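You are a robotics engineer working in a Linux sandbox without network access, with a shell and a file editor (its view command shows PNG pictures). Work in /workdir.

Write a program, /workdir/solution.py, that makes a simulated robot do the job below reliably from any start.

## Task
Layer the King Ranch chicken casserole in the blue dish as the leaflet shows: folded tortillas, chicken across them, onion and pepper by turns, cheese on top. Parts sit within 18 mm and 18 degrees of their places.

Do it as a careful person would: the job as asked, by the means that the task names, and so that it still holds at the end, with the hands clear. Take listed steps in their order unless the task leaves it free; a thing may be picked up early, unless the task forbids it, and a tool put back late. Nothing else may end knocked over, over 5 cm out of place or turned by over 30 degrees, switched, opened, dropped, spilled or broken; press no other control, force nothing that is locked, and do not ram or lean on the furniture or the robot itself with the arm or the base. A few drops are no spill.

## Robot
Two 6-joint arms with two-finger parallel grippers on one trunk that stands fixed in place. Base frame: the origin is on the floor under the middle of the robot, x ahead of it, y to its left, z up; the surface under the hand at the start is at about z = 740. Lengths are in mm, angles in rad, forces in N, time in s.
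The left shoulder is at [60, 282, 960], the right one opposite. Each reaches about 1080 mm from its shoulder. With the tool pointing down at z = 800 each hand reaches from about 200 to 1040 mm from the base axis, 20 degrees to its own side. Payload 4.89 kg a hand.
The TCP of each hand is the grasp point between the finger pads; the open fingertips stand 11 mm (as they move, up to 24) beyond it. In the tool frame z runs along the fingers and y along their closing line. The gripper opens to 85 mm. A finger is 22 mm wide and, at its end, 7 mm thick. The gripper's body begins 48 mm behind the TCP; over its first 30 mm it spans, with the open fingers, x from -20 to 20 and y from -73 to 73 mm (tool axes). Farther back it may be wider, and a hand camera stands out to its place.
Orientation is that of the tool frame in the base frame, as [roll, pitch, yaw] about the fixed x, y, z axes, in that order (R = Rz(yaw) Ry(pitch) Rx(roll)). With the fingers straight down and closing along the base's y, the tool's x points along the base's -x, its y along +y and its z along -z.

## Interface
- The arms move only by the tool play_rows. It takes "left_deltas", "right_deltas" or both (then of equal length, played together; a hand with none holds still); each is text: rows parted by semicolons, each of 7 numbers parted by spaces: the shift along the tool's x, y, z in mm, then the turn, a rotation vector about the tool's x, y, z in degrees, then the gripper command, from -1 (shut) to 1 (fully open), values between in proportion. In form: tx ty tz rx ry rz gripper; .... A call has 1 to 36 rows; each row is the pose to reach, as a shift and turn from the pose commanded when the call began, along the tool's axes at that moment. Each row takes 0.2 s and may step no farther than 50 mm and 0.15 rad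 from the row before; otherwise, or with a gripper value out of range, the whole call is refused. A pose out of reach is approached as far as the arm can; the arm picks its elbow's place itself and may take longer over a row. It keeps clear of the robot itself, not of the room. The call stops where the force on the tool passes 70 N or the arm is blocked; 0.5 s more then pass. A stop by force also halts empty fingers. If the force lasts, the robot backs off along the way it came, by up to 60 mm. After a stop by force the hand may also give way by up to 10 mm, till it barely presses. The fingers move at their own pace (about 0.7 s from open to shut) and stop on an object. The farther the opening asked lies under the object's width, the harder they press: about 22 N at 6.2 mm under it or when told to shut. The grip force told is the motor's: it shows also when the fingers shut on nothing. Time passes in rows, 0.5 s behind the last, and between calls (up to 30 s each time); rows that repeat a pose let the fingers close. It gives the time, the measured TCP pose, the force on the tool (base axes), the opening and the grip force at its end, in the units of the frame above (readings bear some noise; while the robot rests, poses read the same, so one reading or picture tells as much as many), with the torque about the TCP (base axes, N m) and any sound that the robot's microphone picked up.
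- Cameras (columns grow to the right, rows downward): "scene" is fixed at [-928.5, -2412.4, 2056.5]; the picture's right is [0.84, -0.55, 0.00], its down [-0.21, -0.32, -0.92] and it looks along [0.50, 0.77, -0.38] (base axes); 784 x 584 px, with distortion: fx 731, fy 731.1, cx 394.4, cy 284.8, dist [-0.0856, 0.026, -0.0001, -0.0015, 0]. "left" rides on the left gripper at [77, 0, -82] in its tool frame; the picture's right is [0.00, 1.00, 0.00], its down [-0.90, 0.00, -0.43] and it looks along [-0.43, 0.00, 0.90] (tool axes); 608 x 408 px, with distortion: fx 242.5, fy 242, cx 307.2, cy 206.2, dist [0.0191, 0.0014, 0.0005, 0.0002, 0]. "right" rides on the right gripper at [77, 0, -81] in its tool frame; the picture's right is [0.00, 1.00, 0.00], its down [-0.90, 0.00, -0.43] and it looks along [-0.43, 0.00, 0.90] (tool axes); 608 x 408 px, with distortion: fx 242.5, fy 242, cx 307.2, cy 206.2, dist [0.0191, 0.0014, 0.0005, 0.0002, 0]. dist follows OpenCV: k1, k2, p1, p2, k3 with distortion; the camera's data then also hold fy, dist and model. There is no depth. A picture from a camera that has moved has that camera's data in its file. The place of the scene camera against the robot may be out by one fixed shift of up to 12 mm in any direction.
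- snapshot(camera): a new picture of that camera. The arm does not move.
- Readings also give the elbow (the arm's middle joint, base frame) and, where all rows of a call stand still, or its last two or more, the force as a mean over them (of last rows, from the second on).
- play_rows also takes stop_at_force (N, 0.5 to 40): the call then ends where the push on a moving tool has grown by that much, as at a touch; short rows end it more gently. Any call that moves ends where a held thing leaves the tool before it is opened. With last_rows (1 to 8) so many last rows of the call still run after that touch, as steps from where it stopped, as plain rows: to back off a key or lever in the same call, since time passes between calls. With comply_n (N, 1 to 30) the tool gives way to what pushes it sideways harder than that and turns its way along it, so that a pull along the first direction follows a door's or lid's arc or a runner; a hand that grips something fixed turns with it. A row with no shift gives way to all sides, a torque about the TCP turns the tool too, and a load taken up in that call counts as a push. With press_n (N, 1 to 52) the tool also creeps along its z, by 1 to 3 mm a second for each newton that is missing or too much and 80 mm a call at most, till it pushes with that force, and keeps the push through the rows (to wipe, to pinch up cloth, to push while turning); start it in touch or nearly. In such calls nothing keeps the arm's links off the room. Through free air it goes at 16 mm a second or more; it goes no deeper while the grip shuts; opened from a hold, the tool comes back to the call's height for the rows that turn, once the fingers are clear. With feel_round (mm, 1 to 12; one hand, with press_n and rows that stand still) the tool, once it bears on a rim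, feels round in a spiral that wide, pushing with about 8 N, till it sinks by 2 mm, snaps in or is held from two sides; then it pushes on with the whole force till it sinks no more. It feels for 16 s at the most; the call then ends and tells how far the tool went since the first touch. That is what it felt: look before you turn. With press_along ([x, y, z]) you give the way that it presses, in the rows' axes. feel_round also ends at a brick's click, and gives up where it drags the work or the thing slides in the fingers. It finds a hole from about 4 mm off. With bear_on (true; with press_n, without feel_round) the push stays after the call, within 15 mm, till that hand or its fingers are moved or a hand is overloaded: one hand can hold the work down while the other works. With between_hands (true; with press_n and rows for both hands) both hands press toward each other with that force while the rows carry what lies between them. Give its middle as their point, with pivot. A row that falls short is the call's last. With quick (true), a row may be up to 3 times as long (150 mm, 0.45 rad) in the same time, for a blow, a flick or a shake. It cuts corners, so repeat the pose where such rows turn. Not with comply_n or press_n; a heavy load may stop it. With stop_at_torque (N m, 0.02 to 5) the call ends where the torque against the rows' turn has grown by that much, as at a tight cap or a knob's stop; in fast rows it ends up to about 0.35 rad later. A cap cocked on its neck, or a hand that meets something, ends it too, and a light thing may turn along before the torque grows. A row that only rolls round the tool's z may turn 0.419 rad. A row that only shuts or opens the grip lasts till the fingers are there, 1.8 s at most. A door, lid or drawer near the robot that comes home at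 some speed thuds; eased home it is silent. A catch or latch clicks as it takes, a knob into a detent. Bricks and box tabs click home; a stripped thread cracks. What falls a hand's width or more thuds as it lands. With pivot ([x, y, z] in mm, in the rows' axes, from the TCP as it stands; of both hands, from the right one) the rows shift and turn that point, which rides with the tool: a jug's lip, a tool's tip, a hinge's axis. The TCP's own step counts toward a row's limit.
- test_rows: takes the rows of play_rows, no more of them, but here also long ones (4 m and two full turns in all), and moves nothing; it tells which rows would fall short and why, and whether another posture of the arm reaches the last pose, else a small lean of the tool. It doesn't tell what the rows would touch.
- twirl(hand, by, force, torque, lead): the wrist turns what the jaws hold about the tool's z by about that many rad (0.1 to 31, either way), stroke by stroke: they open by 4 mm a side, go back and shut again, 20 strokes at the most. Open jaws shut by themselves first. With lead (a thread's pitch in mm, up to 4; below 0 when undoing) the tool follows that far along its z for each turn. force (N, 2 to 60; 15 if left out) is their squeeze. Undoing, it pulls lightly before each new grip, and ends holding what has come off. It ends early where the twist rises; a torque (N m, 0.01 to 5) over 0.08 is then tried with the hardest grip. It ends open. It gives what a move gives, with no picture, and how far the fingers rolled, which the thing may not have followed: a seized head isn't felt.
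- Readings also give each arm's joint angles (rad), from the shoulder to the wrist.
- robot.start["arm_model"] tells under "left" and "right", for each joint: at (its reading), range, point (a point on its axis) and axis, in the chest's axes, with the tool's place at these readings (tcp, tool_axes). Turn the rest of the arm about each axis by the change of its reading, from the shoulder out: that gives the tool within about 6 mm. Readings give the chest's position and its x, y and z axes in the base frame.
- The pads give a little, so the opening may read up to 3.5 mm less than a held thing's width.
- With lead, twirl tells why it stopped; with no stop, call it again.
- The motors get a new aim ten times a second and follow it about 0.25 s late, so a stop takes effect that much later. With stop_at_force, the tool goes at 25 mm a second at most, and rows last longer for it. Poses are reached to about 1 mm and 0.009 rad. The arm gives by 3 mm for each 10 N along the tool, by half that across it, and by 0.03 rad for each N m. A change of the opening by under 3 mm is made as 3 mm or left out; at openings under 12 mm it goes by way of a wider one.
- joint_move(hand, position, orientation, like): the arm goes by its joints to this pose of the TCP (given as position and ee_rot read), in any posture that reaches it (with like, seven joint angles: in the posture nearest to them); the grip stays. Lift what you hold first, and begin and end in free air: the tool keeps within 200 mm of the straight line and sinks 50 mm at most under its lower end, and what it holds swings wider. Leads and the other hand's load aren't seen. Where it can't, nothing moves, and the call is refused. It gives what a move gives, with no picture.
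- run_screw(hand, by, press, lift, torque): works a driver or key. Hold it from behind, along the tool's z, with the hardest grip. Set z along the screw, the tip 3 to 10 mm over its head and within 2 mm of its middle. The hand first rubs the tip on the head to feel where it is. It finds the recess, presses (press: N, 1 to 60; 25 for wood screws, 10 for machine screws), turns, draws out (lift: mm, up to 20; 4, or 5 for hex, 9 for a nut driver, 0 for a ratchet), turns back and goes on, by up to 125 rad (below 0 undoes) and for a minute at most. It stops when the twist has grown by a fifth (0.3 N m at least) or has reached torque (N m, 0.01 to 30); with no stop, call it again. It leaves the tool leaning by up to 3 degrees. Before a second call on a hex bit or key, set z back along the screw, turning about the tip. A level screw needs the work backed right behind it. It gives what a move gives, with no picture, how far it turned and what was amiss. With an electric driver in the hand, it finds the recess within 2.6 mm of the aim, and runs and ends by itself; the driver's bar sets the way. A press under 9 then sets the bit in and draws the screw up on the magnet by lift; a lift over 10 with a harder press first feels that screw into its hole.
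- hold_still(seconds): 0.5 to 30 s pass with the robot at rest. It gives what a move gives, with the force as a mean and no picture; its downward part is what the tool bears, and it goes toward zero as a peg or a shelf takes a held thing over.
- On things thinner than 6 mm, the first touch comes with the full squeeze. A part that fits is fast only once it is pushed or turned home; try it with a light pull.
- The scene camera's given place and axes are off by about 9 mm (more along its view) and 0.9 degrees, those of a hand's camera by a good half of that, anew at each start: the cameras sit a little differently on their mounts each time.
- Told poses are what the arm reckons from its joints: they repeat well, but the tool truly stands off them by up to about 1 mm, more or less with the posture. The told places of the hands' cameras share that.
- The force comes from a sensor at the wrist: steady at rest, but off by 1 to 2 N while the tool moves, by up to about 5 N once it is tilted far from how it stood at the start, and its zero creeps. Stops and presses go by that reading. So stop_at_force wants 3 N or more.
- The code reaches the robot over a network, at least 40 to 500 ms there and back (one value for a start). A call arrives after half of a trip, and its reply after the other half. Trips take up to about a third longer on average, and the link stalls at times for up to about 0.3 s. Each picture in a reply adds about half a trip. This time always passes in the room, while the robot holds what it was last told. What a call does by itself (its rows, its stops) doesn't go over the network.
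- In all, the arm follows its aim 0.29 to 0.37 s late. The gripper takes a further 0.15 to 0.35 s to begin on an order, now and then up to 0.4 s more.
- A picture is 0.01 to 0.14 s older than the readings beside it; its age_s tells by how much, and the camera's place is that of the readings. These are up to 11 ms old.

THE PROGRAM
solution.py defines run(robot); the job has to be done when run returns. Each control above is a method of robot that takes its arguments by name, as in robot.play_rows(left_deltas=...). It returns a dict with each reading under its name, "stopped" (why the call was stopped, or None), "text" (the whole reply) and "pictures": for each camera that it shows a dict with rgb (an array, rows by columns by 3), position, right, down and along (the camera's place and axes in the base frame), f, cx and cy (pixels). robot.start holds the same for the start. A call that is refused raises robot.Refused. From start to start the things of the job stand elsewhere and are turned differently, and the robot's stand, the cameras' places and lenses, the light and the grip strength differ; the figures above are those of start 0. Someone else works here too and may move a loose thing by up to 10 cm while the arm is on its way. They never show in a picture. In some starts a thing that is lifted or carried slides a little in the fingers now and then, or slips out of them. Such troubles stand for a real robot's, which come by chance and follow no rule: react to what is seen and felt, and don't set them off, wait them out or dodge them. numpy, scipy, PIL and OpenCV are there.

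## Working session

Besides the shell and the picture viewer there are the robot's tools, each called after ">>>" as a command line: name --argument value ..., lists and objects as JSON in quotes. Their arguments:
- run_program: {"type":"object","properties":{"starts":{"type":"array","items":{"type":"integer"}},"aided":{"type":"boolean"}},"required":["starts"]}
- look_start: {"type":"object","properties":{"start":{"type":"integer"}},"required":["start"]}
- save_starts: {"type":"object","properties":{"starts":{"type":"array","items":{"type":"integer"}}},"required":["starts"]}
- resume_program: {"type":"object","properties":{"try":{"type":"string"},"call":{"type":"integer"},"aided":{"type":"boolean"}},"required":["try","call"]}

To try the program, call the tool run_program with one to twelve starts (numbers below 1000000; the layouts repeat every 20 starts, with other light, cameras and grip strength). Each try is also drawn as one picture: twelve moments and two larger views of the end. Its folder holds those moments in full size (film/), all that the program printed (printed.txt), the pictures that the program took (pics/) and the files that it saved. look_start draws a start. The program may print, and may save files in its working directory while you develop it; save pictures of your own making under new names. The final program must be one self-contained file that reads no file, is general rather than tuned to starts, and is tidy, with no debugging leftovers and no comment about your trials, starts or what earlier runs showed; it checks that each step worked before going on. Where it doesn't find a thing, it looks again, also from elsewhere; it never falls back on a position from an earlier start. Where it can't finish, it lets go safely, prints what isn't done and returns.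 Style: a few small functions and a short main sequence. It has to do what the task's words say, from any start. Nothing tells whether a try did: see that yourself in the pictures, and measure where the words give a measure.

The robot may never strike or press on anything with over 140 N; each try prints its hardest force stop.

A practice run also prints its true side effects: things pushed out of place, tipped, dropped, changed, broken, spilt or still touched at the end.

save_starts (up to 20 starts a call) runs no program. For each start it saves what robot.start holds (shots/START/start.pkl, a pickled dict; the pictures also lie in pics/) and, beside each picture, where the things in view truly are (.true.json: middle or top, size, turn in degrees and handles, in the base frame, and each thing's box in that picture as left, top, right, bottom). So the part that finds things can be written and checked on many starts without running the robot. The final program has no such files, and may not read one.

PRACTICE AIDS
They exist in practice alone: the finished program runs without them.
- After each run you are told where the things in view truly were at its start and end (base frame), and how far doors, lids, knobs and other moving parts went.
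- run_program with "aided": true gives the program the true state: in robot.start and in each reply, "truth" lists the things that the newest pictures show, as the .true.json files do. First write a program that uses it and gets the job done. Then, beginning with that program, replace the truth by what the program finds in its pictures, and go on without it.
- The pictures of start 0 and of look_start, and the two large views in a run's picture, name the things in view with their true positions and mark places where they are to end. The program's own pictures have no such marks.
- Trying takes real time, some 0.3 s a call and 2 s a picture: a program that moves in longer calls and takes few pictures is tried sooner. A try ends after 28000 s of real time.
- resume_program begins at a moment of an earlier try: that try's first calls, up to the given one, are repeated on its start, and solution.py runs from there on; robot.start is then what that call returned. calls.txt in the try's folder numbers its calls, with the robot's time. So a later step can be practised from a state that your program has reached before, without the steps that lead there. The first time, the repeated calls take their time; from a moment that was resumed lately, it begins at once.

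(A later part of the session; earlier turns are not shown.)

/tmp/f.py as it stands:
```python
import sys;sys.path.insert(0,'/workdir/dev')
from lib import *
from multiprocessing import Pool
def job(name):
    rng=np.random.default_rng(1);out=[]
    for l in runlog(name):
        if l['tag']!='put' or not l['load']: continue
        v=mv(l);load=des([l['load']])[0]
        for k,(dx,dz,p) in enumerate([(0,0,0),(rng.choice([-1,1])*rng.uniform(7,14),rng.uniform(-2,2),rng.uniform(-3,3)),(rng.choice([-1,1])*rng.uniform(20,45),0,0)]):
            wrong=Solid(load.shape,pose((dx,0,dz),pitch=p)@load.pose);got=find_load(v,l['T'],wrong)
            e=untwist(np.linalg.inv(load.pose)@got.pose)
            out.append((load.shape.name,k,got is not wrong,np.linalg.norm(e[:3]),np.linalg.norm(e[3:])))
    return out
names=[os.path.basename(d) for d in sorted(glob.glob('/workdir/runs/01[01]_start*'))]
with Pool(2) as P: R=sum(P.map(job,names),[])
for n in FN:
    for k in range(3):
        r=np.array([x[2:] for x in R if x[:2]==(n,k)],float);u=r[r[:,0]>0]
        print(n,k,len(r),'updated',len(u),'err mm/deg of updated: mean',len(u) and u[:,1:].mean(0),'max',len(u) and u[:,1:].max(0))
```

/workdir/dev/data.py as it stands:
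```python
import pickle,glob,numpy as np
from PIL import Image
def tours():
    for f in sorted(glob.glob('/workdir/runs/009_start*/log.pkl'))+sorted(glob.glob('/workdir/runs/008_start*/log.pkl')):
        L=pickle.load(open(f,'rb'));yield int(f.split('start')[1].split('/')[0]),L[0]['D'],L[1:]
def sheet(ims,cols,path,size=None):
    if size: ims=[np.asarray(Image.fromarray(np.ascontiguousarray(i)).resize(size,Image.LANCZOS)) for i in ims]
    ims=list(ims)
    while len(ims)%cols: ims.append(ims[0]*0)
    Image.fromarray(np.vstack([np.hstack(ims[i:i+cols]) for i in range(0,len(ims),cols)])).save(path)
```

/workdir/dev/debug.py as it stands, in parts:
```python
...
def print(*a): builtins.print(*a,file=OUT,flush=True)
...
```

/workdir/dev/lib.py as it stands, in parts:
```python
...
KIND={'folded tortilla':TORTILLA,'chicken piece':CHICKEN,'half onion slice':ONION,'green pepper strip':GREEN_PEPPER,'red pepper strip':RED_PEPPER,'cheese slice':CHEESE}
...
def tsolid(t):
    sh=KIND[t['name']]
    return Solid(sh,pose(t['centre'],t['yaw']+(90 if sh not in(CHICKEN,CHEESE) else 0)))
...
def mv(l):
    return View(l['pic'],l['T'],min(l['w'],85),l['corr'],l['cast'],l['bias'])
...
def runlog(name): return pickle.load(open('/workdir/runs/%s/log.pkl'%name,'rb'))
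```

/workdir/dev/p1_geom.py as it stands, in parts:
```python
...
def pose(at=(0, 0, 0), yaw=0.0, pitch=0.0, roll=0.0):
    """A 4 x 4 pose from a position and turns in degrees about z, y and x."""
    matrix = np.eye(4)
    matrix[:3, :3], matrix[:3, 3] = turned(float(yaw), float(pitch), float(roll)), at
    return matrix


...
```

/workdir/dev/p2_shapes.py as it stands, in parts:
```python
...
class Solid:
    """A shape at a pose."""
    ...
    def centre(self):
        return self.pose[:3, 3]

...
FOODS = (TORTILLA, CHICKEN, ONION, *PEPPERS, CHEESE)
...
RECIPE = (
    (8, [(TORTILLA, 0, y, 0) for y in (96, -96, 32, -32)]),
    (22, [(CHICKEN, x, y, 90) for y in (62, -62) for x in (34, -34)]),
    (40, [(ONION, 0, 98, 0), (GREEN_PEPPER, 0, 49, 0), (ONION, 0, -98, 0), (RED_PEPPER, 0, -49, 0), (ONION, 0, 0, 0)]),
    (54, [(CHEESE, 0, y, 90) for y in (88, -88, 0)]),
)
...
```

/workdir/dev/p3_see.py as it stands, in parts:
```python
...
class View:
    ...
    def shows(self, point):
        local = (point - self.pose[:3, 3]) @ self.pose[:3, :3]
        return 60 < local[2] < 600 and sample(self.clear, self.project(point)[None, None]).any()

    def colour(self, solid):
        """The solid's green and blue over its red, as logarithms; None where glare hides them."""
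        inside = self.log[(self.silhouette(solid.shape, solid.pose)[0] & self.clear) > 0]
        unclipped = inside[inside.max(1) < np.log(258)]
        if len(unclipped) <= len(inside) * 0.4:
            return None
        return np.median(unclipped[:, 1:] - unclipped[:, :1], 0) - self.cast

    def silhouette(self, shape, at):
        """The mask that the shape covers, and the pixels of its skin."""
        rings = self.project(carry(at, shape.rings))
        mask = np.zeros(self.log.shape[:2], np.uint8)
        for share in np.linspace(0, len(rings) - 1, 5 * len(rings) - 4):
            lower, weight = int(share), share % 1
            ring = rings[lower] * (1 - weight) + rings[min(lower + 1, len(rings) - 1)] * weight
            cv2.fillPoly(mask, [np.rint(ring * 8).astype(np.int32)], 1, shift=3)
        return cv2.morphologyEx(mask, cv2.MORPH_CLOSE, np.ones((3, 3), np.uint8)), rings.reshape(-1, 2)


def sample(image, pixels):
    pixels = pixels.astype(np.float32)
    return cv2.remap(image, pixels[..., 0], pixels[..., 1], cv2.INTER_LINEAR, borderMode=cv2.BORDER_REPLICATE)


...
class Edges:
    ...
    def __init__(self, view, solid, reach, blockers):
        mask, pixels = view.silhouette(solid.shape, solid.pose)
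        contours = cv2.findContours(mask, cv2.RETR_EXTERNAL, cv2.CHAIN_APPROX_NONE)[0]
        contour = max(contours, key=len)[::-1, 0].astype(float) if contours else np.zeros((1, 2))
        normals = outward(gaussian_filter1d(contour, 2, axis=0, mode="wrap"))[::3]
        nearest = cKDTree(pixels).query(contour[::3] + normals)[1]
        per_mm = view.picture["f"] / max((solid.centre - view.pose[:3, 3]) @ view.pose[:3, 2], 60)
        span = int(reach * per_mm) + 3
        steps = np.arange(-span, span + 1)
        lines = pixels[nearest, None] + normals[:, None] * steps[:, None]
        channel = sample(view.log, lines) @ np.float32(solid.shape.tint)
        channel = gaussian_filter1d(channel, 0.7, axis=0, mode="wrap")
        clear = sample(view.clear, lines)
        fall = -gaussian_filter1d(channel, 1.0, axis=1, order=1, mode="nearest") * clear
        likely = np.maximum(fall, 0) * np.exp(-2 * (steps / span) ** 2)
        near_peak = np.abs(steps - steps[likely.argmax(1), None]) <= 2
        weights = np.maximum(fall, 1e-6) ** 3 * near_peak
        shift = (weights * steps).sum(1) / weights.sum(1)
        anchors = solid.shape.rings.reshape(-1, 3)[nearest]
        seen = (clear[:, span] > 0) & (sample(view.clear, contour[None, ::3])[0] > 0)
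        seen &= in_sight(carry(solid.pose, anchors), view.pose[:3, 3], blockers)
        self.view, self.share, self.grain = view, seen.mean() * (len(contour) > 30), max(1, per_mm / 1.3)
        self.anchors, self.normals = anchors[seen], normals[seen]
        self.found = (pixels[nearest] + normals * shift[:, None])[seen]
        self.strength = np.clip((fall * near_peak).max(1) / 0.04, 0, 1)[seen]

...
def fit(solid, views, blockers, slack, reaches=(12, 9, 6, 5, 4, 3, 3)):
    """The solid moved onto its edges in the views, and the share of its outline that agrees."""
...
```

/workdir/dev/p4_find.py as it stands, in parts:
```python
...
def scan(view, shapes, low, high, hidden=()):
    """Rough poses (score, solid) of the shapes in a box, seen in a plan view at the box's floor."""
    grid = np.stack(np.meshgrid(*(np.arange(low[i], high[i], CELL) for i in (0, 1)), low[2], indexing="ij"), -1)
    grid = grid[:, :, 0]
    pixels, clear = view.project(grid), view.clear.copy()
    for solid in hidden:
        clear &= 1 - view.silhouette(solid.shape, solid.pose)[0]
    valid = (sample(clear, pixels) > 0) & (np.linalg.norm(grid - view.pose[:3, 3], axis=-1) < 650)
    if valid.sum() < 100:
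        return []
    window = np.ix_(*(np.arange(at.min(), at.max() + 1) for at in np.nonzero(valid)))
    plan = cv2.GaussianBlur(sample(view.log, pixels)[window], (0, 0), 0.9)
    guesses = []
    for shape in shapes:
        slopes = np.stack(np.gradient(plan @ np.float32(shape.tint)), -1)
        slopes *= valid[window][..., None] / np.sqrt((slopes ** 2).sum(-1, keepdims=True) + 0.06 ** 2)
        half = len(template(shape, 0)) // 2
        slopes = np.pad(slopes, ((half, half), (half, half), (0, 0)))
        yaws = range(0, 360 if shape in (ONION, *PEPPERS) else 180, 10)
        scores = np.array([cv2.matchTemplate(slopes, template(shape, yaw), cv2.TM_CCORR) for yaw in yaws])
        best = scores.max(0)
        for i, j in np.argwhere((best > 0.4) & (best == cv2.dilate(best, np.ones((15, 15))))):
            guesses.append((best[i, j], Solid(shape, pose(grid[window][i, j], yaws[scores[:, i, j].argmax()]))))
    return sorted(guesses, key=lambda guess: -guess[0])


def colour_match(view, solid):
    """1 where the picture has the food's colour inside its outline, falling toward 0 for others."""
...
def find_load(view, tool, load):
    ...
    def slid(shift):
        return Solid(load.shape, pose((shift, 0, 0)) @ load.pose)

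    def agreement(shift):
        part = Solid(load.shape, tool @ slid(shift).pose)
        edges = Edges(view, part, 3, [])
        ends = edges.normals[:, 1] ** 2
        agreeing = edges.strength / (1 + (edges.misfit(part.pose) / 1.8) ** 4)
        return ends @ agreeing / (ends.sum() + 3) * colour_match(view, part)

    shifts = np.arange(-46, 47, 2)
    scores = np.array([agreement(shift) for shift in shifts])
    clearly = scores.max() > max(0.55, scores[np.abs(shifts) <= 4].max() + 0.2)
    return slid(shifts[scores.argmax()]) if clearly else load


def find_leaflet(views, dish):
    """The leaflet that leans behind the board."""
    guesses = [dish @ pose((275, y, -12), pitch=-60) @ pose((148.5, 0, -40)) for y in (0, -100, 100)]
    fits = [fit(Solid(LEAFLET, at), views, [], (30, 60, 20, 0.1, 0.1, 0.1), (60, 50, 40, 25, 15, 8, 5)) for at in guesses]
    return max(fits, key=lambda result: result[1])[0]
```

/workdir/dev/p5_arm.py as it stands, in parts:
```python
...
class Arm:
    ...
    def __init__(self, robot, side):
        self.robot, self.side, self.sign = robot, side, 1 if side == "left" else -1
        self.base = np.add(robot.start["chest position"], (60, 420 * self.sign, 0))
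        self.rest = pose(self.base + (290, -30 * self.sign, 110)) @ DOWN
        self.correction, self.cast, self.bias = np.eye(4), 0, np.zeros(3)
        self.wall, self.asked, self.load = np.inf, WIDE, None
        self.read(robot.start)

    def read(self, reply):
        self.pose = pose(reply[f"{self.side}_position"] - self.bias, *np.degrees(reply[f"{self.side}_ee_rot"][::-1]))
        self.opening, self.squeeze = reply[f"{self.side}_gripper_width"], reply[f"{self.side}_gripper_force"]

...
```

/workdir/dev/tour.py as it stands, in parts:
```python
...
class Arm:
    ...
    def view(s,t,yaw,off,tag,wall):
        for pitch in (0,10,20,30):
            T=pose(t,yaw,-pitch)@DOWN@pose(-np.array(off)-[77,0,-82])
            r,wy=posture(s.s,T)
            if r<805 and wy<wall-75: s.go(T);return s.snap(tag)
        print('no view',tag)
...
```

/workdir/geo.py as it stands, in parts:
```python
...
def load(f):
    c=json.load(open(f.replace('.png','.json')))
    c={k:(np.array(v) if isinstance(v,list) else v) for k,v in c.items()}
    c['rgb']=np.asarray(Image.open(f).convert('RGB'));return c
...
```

View /tmp/a.png

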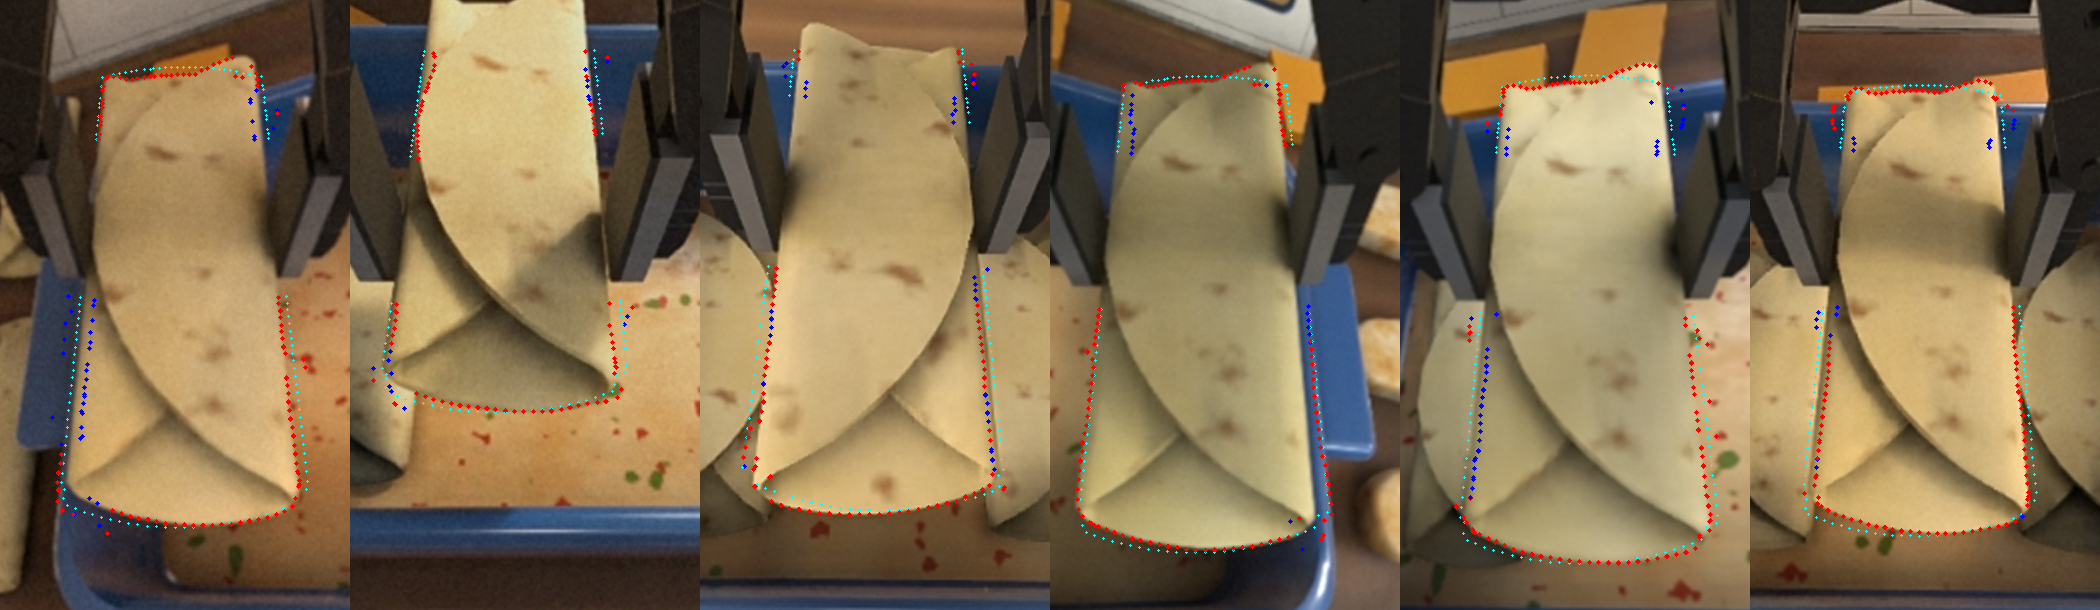

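```bash
cd /workdir/dev; python - <<'E'
s=open('p3_see.py').read()
s=s.replace('''    def silhouette(self''','''    def channel(self, shape, pixels):
        """The picture at these pixels, in the channel in which the shape stands out; blue is no food."""
        logs = sample(self.log, pixels)
        blue = np.maximum(logs[..., 2] - logs[..., 0] - np.float32(self.cast[1] + 0.65), 0)
        return logs @ np.float32(shape.tint) - 5 * blue * (shape in FOODS)

    def silhouette(self''')
s=s.replace('''        channel = sample(view.log, lines) @ np.float32(solid.shape.tint)
        channel = gaussian_filter1d(channel, 0.7, axis=0, mode="wrap")
''','''        channel = gaussian_filter1d(view.channel(solid.shape, lines), 0.7, axis=0, mode="wrap")
''')
open('p3_see.py','w').write(s)
s=open('p4_find.py').read()
s=s.replace('''    plan = cv2.GaussianBlur(sample(view.log, pixels)[window], (0, 0), 0.9)
''','')
s=s.replace("np.gradient(plan @ np.float32(shape.tint))","np.gradient(cv2.GaussianBlur(view.channel(shape, pixels[window]), (0, 0), 0.9))")
a=s.index('    def agreement(shift):');b=s.index('def find_leaflet')
s=s[:a]+'''    def agreement(shift):
        part, sure = fit(Solid(load.shape, tool @ slid(shift).pose), [view], [], (0.7,) * 6, (4, 3))
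        return sure * colour_match(view, part)

    shifts = np.arange(-45, 46, 3)
    scores = np.array([agreement(shift) for shift in shifts])
    clearly = scores.max() > max(0.5, scores[np.abs(shifts) <= 3].max() + 0.08)
    return slid(shifts[scores.argmax()]) if clearly else load


'''+s[b:]
open('p4_find.py','w').write(s)
s=open('p5_arm.py').read()
s=s.replace("np.eye(4), 0, np.zeros(3)","np.eye(4), np.zeros(2), np.zeros(3)")
open('p5_arm.py','w').write(s)
E
export OMP_NUM_THREADS=1; python /tmp/f.py | grep -E "^(tort|chi|oni|che)|pepper 0";  python /tmp/e.py | tail
```

```text
tortilla 0 59 updated 0 err mm/deg of updated: mean 0 max 0
tortilla 1 59 updated 47 err mm/deg of updated: mean [1.7 1.6] max [6.5 2.7]
tortilla 2 59 updated 50 err mm/deg of updated: mean [1. 0.] max [6.4 0. ]
chicken 0 56 updated 0 err mm/deg of updated: mean 0 max 0
chicken 1 56 updated 49 err mm/deg of updated: mean [1.8 1.7] max [9.7 2.9]
chicken 2 56 updated 56 err mm/deg of updated: mean [1.8 0. ] max [6.7 0. ]
onion 0 40 updated 0 err mm/deg of updated: mean 0 max 0
onion 1 40 updated 39 err mm/deg of updated: mean [1.7 1.6] max [4.6 3. ]
onion 2 40 updated 40 err mm/deg of updated: mean [1.5 0. ] max [4.1 0. ]
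green pepper 0 21 updated 0 err mm/deg of updated: mean 0 max 0
red pepper 0 14 updated 0 err mm/deg of updated: mean 0 max 0
cheese 0 39 updated 0 err mm/deg of updated: mean 0 max 0
cheese 1 39 updated 39 err mm/deg of updated: mean [1.7 1.4] max [3.2 3. ]
cheese 2 39 updated 39 err mm/deg of updated: mean [1.6 0. ] max [6.1 0. ]
011_start4 176 MISS chicken piece []
011_start4 196 MISS chicken piece (np.float64(70.10636673919923), 1)
011_start4 216 MISS chicken piece (np.float64(70.37975894996971), 1)
011_start4 216 MISS chicken piece (np.float64(70.403959588334), 0)
tortilla 131 miss mean 1.3 max 5.0 sure min 0.83 p10 0.88 cpu 1.0 dz -0.1
chicken 133 miss mean 1.2 max 2.6 sure min 0.82 p10 0.87 cpu 2.5 dz -0.0
onion 112 miss mean 1.4 max 5.6 sure min 0.74 p10 0.80 cpu 2.0 dz -0.5
green pepper 52 miss mean 1.5 max 3.4 sure min 0.81 p10 0.86 cpu 1.9 dz -1.0
red pepper 26 miss mean 1.5 max 3.4 sure min 0.83 p10 0.85 cpu 2.3 dz -0.6
cheese 78 miss mean 2.0 max 5.5 sure min 0.76 p10 0.83 cpu 0.6 dz -0.2
```

```bash
cd /workdir/dev; cat > /tmp/d.py <<'E'
import sys;sys.path.insert(0,'/workdir/dev')
from lib import *
for d in sorted(glob.glob('/workdir/runs/01[01]_start*')):
    name=os.path.basename(d);I=[l for l in runlog(name) if l['tag']=='inspect']
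    for k in (4,8):
        if k>=len(I): continue
        a,b=I[k:k+2];c=a['dish'][:3,3];h,layer=RECIPE[k//8];V=[mv(a),mv(b)]
        g=[(round(float(s),2),round(float(colour_match(v,p)),2)) for v in V for s,p in scan(v,[layer[0][0]],c+(-110,-160,h+9),c+(110,160,0))[:(3,1)[k//8]]]
        print(name[4:],a['side'][0],np.round(a['cast'],2).tolist(),g,end=' | ')
    print()
E
python /tmp/d.py | sed 's/, /,/g' | cut -c1-220
```

```text
start0 l [-0.17000000178813934,-0.47999998927116394] [(0.81,1.0),(0.81,1.0),(0.79,1.0),(0.8,1.0),(0.8,1.0),(0.8,1.0)] | start0 r [-0.1599999964237213,-0.46000000834465027] [(0.94,1.0),(0.95,1.0)] | 
start2 l [-0.2199999988079071,-0.6100000143051147] [(0.82,1.0),(0.82,1.0),(0.81,1.0),(0.82,1.0),(0.8,1.0),(0.8,1.0)] | start2 r [-0.18000000715255737,-0.5400000214576721] [(0.92,1.0),(0.93,1.0)] | 
start7 l [-0.25999999046325684,-0.6600000262260437] [(0.85,1.0),(0.84,1.0),(0.84,1.0),(0.85,1.0),(0.85,1.0),(0.84,1.0)] | start7 r [-0.25,-0.6399999856948853] [(0.93,1.0),(0.93,1.0)] | 
start1 l [-0.3199999928474426,-0.75] [(0.83,1.0),(0.83,1.0),(0.83,1.0),(0.84,1.0),(0.82,1.0),(0.82,1.0)] | start1 r [-0.2199999988079071,-0.5600000023841858] [(0.95,1.0),(0.95,1.0)] | 
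start10 l [-0.1899999976158142,-0.550000011920929] [(0.82,1.0),(0.82,1.0),(0.8,1.0),(0.82,1.0),(0.81,1.0),(0.8,1.0)] | start10 r [-0.2199999988079071,-0.5699999928474426] [(0.92,1.0),(0.92,1.0)] | 
start11 l [-0.18000000715255737,-0.4699999988079071] [(0.85,1.0),(0.83,1.0),(0.83,1.0),(0.84,1.0),(0.82,1.0),(0.82,1.0)] | start11 r [-0.18000000715255737,-0.46000000834465027] [(0.95,1.0),(0.95,1.0)] | 
start12 l [-0.18000000715255737,-0.47999998927116394] [(0.87,1.0),(0.85,1.0),(0.84,1.0),(0.87,1.0),(0.84,1.0),(0.84,1.0)] | start12 r [-0.1899999976158142,-0.5] [(0.95,1.0),(0.94,1.0)] | 
start13 l [-0.20999999344348907,-0.5799999833106995] [(0.85,1.0),(0.84,1.0),(0.82,1.0),(0.85,1.0),(0.84,1.0),(0.82,1.0)] | start13 r [-0.20999999344348907,-0.6100000143051147] [(0.95,1.0),(0.96,1.0)] | 
start14 l [-0.25999999046325684,-0.6800000071525574] [(0.85,1.0),(0.82,1.0),(0.82,1.0),(0.84,1.0),(0.82,1.0),(0.82,1.0)] | start14 r [-0.23999999463558197,-0.6399999856948853] [(0.95,1.0),(0.95,1.0)] | 
start16 l [-0.25999999046325684,-0.6600000262260437] [(0.82,1.0),(0.82,1.0),(0.81,1.0),(0.82,1.0),(0.81,1.0),(0.8,1.0)] | start16 r [-0.2800000011920929,-0.6899999976158142] [(0.91,1.0),(0.91,1.0)] | 
start3 l [-0.18000000715255737,-0.5299999713897705] [(0.84,1.0),(0.84,1.0),(0.82,1.0),(0.85,1.0),(0.84,1.0),(0.83,1.0)] | start3 r [-0.20999999344348907,-0.5699999928474426] [(0.94,1.0),(0.94,1.0)] | 
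start4 l [-0.23999999463558197,-0.6499999761581421] [(0.85,1.0),(0.84,1.0),(0.84,1.0),(0.84,1.0),(0.83,1.0),(0.81,1.0)] | start4 r [-0.25999999046325684,-0.6800000071525574] [(0.95,0.99),(0.94,0.59)] | 
start5 l [-0.27000001072883606,-0.6700000166893005] [(0.83,1.0),(0.81,1.0),(0.8,1.0),(0.83,1.0),(0.82,1.0),(0.81,1.0)] | start5 r [-0.25,-0.6399999856948853] [(0.97,1.0),(0.97,0.99)] | 
start8 l [-0.25,-0.6299999952316284] [(0.83,1.0),(0.82,1.0),(0.78,1.0),(0.83,1.0),(0.81,1.0),(0.79,1.0)] | start8 r [-0.1899999976158142,-0.5400000214576721] [(0.94,1.0),(0.95,1.0)] | 
start9 l [-0.25999999046325684,-0.6499999761581421] [(0.84,1.0),(0.82,1.0),(0.81,1.0),(0.84,1.0),(0.82,1.0),(0.81,1.0)] | 
```

```bash
cd /workdir/dev; cat > /tmp/d.py <<'E'
import sys;sys.path.insert(0,'/workdir/dev')
from lib import *
import collections
C=collections.defaultdict(list)
for d in sorted(glob.glob('/workdir/runs/01[01]_start*')):
    name=os.path.basename(d)
    for l in runlog(name):
        if l['tag'] not in('inspect','examine'): continue
        v=mv(l);c=l['dish'][:3,3]
        for t in l['truth']:
            if t['name'] not in KIND or t['tilt']>3: continue
            so=tsolid(t);ind=np.all(np.abs(so.centre-c)[:2]<(90,140))
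            if ind and (l['tag']!='inspect' or so.shape.name in [n for n,_ in l['done']]): continue
            if not v.shows(so.centre) or np.linalg.norm(so.centre[:2]-v.pose[:2,3])>170: continue
            col=v.colour(so)
            if col is not None: C[so.shape.name,bool(ind)].append((*col,colour_match(v,so)))
for k in sorted(C):
    r=np.array(C[k]);print(k,len(r),'g',np.percentile(r[:,0],[0,2,50,98,100]).round(2).tolist(),'b',np.percentile(r[:,1],[0,2,50,98,100]).round(2).tolist(),'m',np.percentile(r[:,2],[0,2,10]).round(2).tolist())
E
python /tmp/d.py; python /tmp/e.py "(2.4,-1.5,0)" tortilla | head -20
```

```text
('cheese', False) 242 g [-0.21, -0.2, -0.18, -0.14, -0.11] b [-0.96, -0.93, -0.8, -0.41, -0.27] m [0.89, 1.0, 1.0]
('cheese', True) 149 g [-0.19, -0.19, -0.17, -0.07, -0.06] b [-0.92, -0.91, -0.79, -0.46, -0.38] m [0.93, 0.98, 1.0]
('chicken', False) 227 g [-0.04, -0.01, 0.01, 0.03, 0.05] b [-0.11, -0.05, 0.0, 0.09, 0.14] m [0.66, 0.96, 1.0]
('chicken', True) 269 g [-0.05, -0.03, 0.0, 0.03, 0.03] b [-0.16, -0.11, -0.01, 0.07, 0.1] m [0.46, 0.76, 1.0]
('green pepper', False) 79 g [0.43, 0.44, 0.47, 0.51, 0.51] b [-0.11, -0.11, 0.08, 0.16, 0.17] m [0.92, 0.93, 1.0]
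('green pepper', True) 104 g [0.39, 0.39, 0.43, 0.48, 0.48] b [-0.11, -0.09, 0.04, 0.09, 0.11] m [0.93, 0.96, 1.0]
('onion', False) 155 g [0.16, 0.17, 0.18, 0.22, 0.24] b [0.35, 0.36, 0.4, 0.55, 0.56] m [1.0, 1.0, 1.0]
('onion', True) 236 g [0.16, 0.16, 0.17, 0.2, 0.22] b [0.32, 0.34, 0.38, 0.43, 0.44] m [1.0, 1.0, 1.0]
('red pepper', False) 72 g [-0.81, -0.8, -0.75, -0.69, -0.68] b [-0.69, -0.66, -0.59, -0.46, -0.45] m [1.0, 1.0, 1.0]
('red pepper', True) 52 g [-0.9, -0.88, -0.73, -0.55, -0.55] b [-0.89, -0.86, -0.64, -0.45, -0.44] m [0.94, 0.97, 1.0]
('tortilla', False) 272 g [0.09, 0.09, 0.11, 0.14, 0.14] b [0.11, 0.11, 0.14, 0.22, 0.24] m [1.0, 1.0, 1.0]
('tortilla', True) 292 g [0.09, 0.09, 0.11, 0.13, 0.13] b [0.13, 0.13, 0.17, 0.21, 0.22] m [1.0, 1.0, 1.0]
010_start0 105 MISS folded tortilla (np.float64(16.189228275749596), 2)
010_start0 105 EXTRA tortilla [-16.1  90.8  16.6] 0.7854409815257946
010_start0 125 MISS folded tortilla (np.float64(15.26783560973419), 3)
010_start0 125 EXTRA tortilla [-15.3  90.7  16.1] 0.78440971328642
011_start11 49 MISS folded tortilla (np.float64(9.264417541285985), 0)
011_start11 49 EXTRA tortilla [-0.4 94.4 14.6] 0.8093275983394296
011_start11 69 MISS folded tortilla (np.float64(9.230954932237612), 1)
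011_start11 69 EXTRA tortilla [-0.3 94.3 14.6] 0.8238952950937501
011_start11 109 MISS folded tortilla (np.float64(8.741575444328594), 3)
011_start11 109 EXTRA tortilla [-0.1 94.4 14.1] 0.8308459879192963
010_start7 57 MISS folded tortilla (np.float64(16.719796907173063), 0)
010_start7 57 EXTRA tortilla [-16.4  93.7  17.6] 0.7450251378259366
010_start7 97 MISS folded tortilla (np.float64(17.25372139300877), 2)
010_start7 97 EXTRA tortilla [-16.8  93.7  18.1] 0.7422102459711291
010_start7 117 MISS folded tortilla (np.float64(37.8737201940865), 3)
010_start7 117 EXTRA tortilla [-11.   87.8  28. ] 0.7508948227475081
011_start12 89 MISS folded tortilla (np.float64(35.24210702899094), 2)
011_start12 89 EXTRA tortilla [-11.6  87.5  27. ] 0.7869360224126551
011_start12 109 MISS folded tortilla (np.float64(38.74656995188186), 3)
011_start12 109 EXTRA tortilla [-11.2  87.   27.5] 0.7868689696862678Exception ignored on flushing sys.stdout:
BrokenPipeError: [Errno 32] Broken pipe
```

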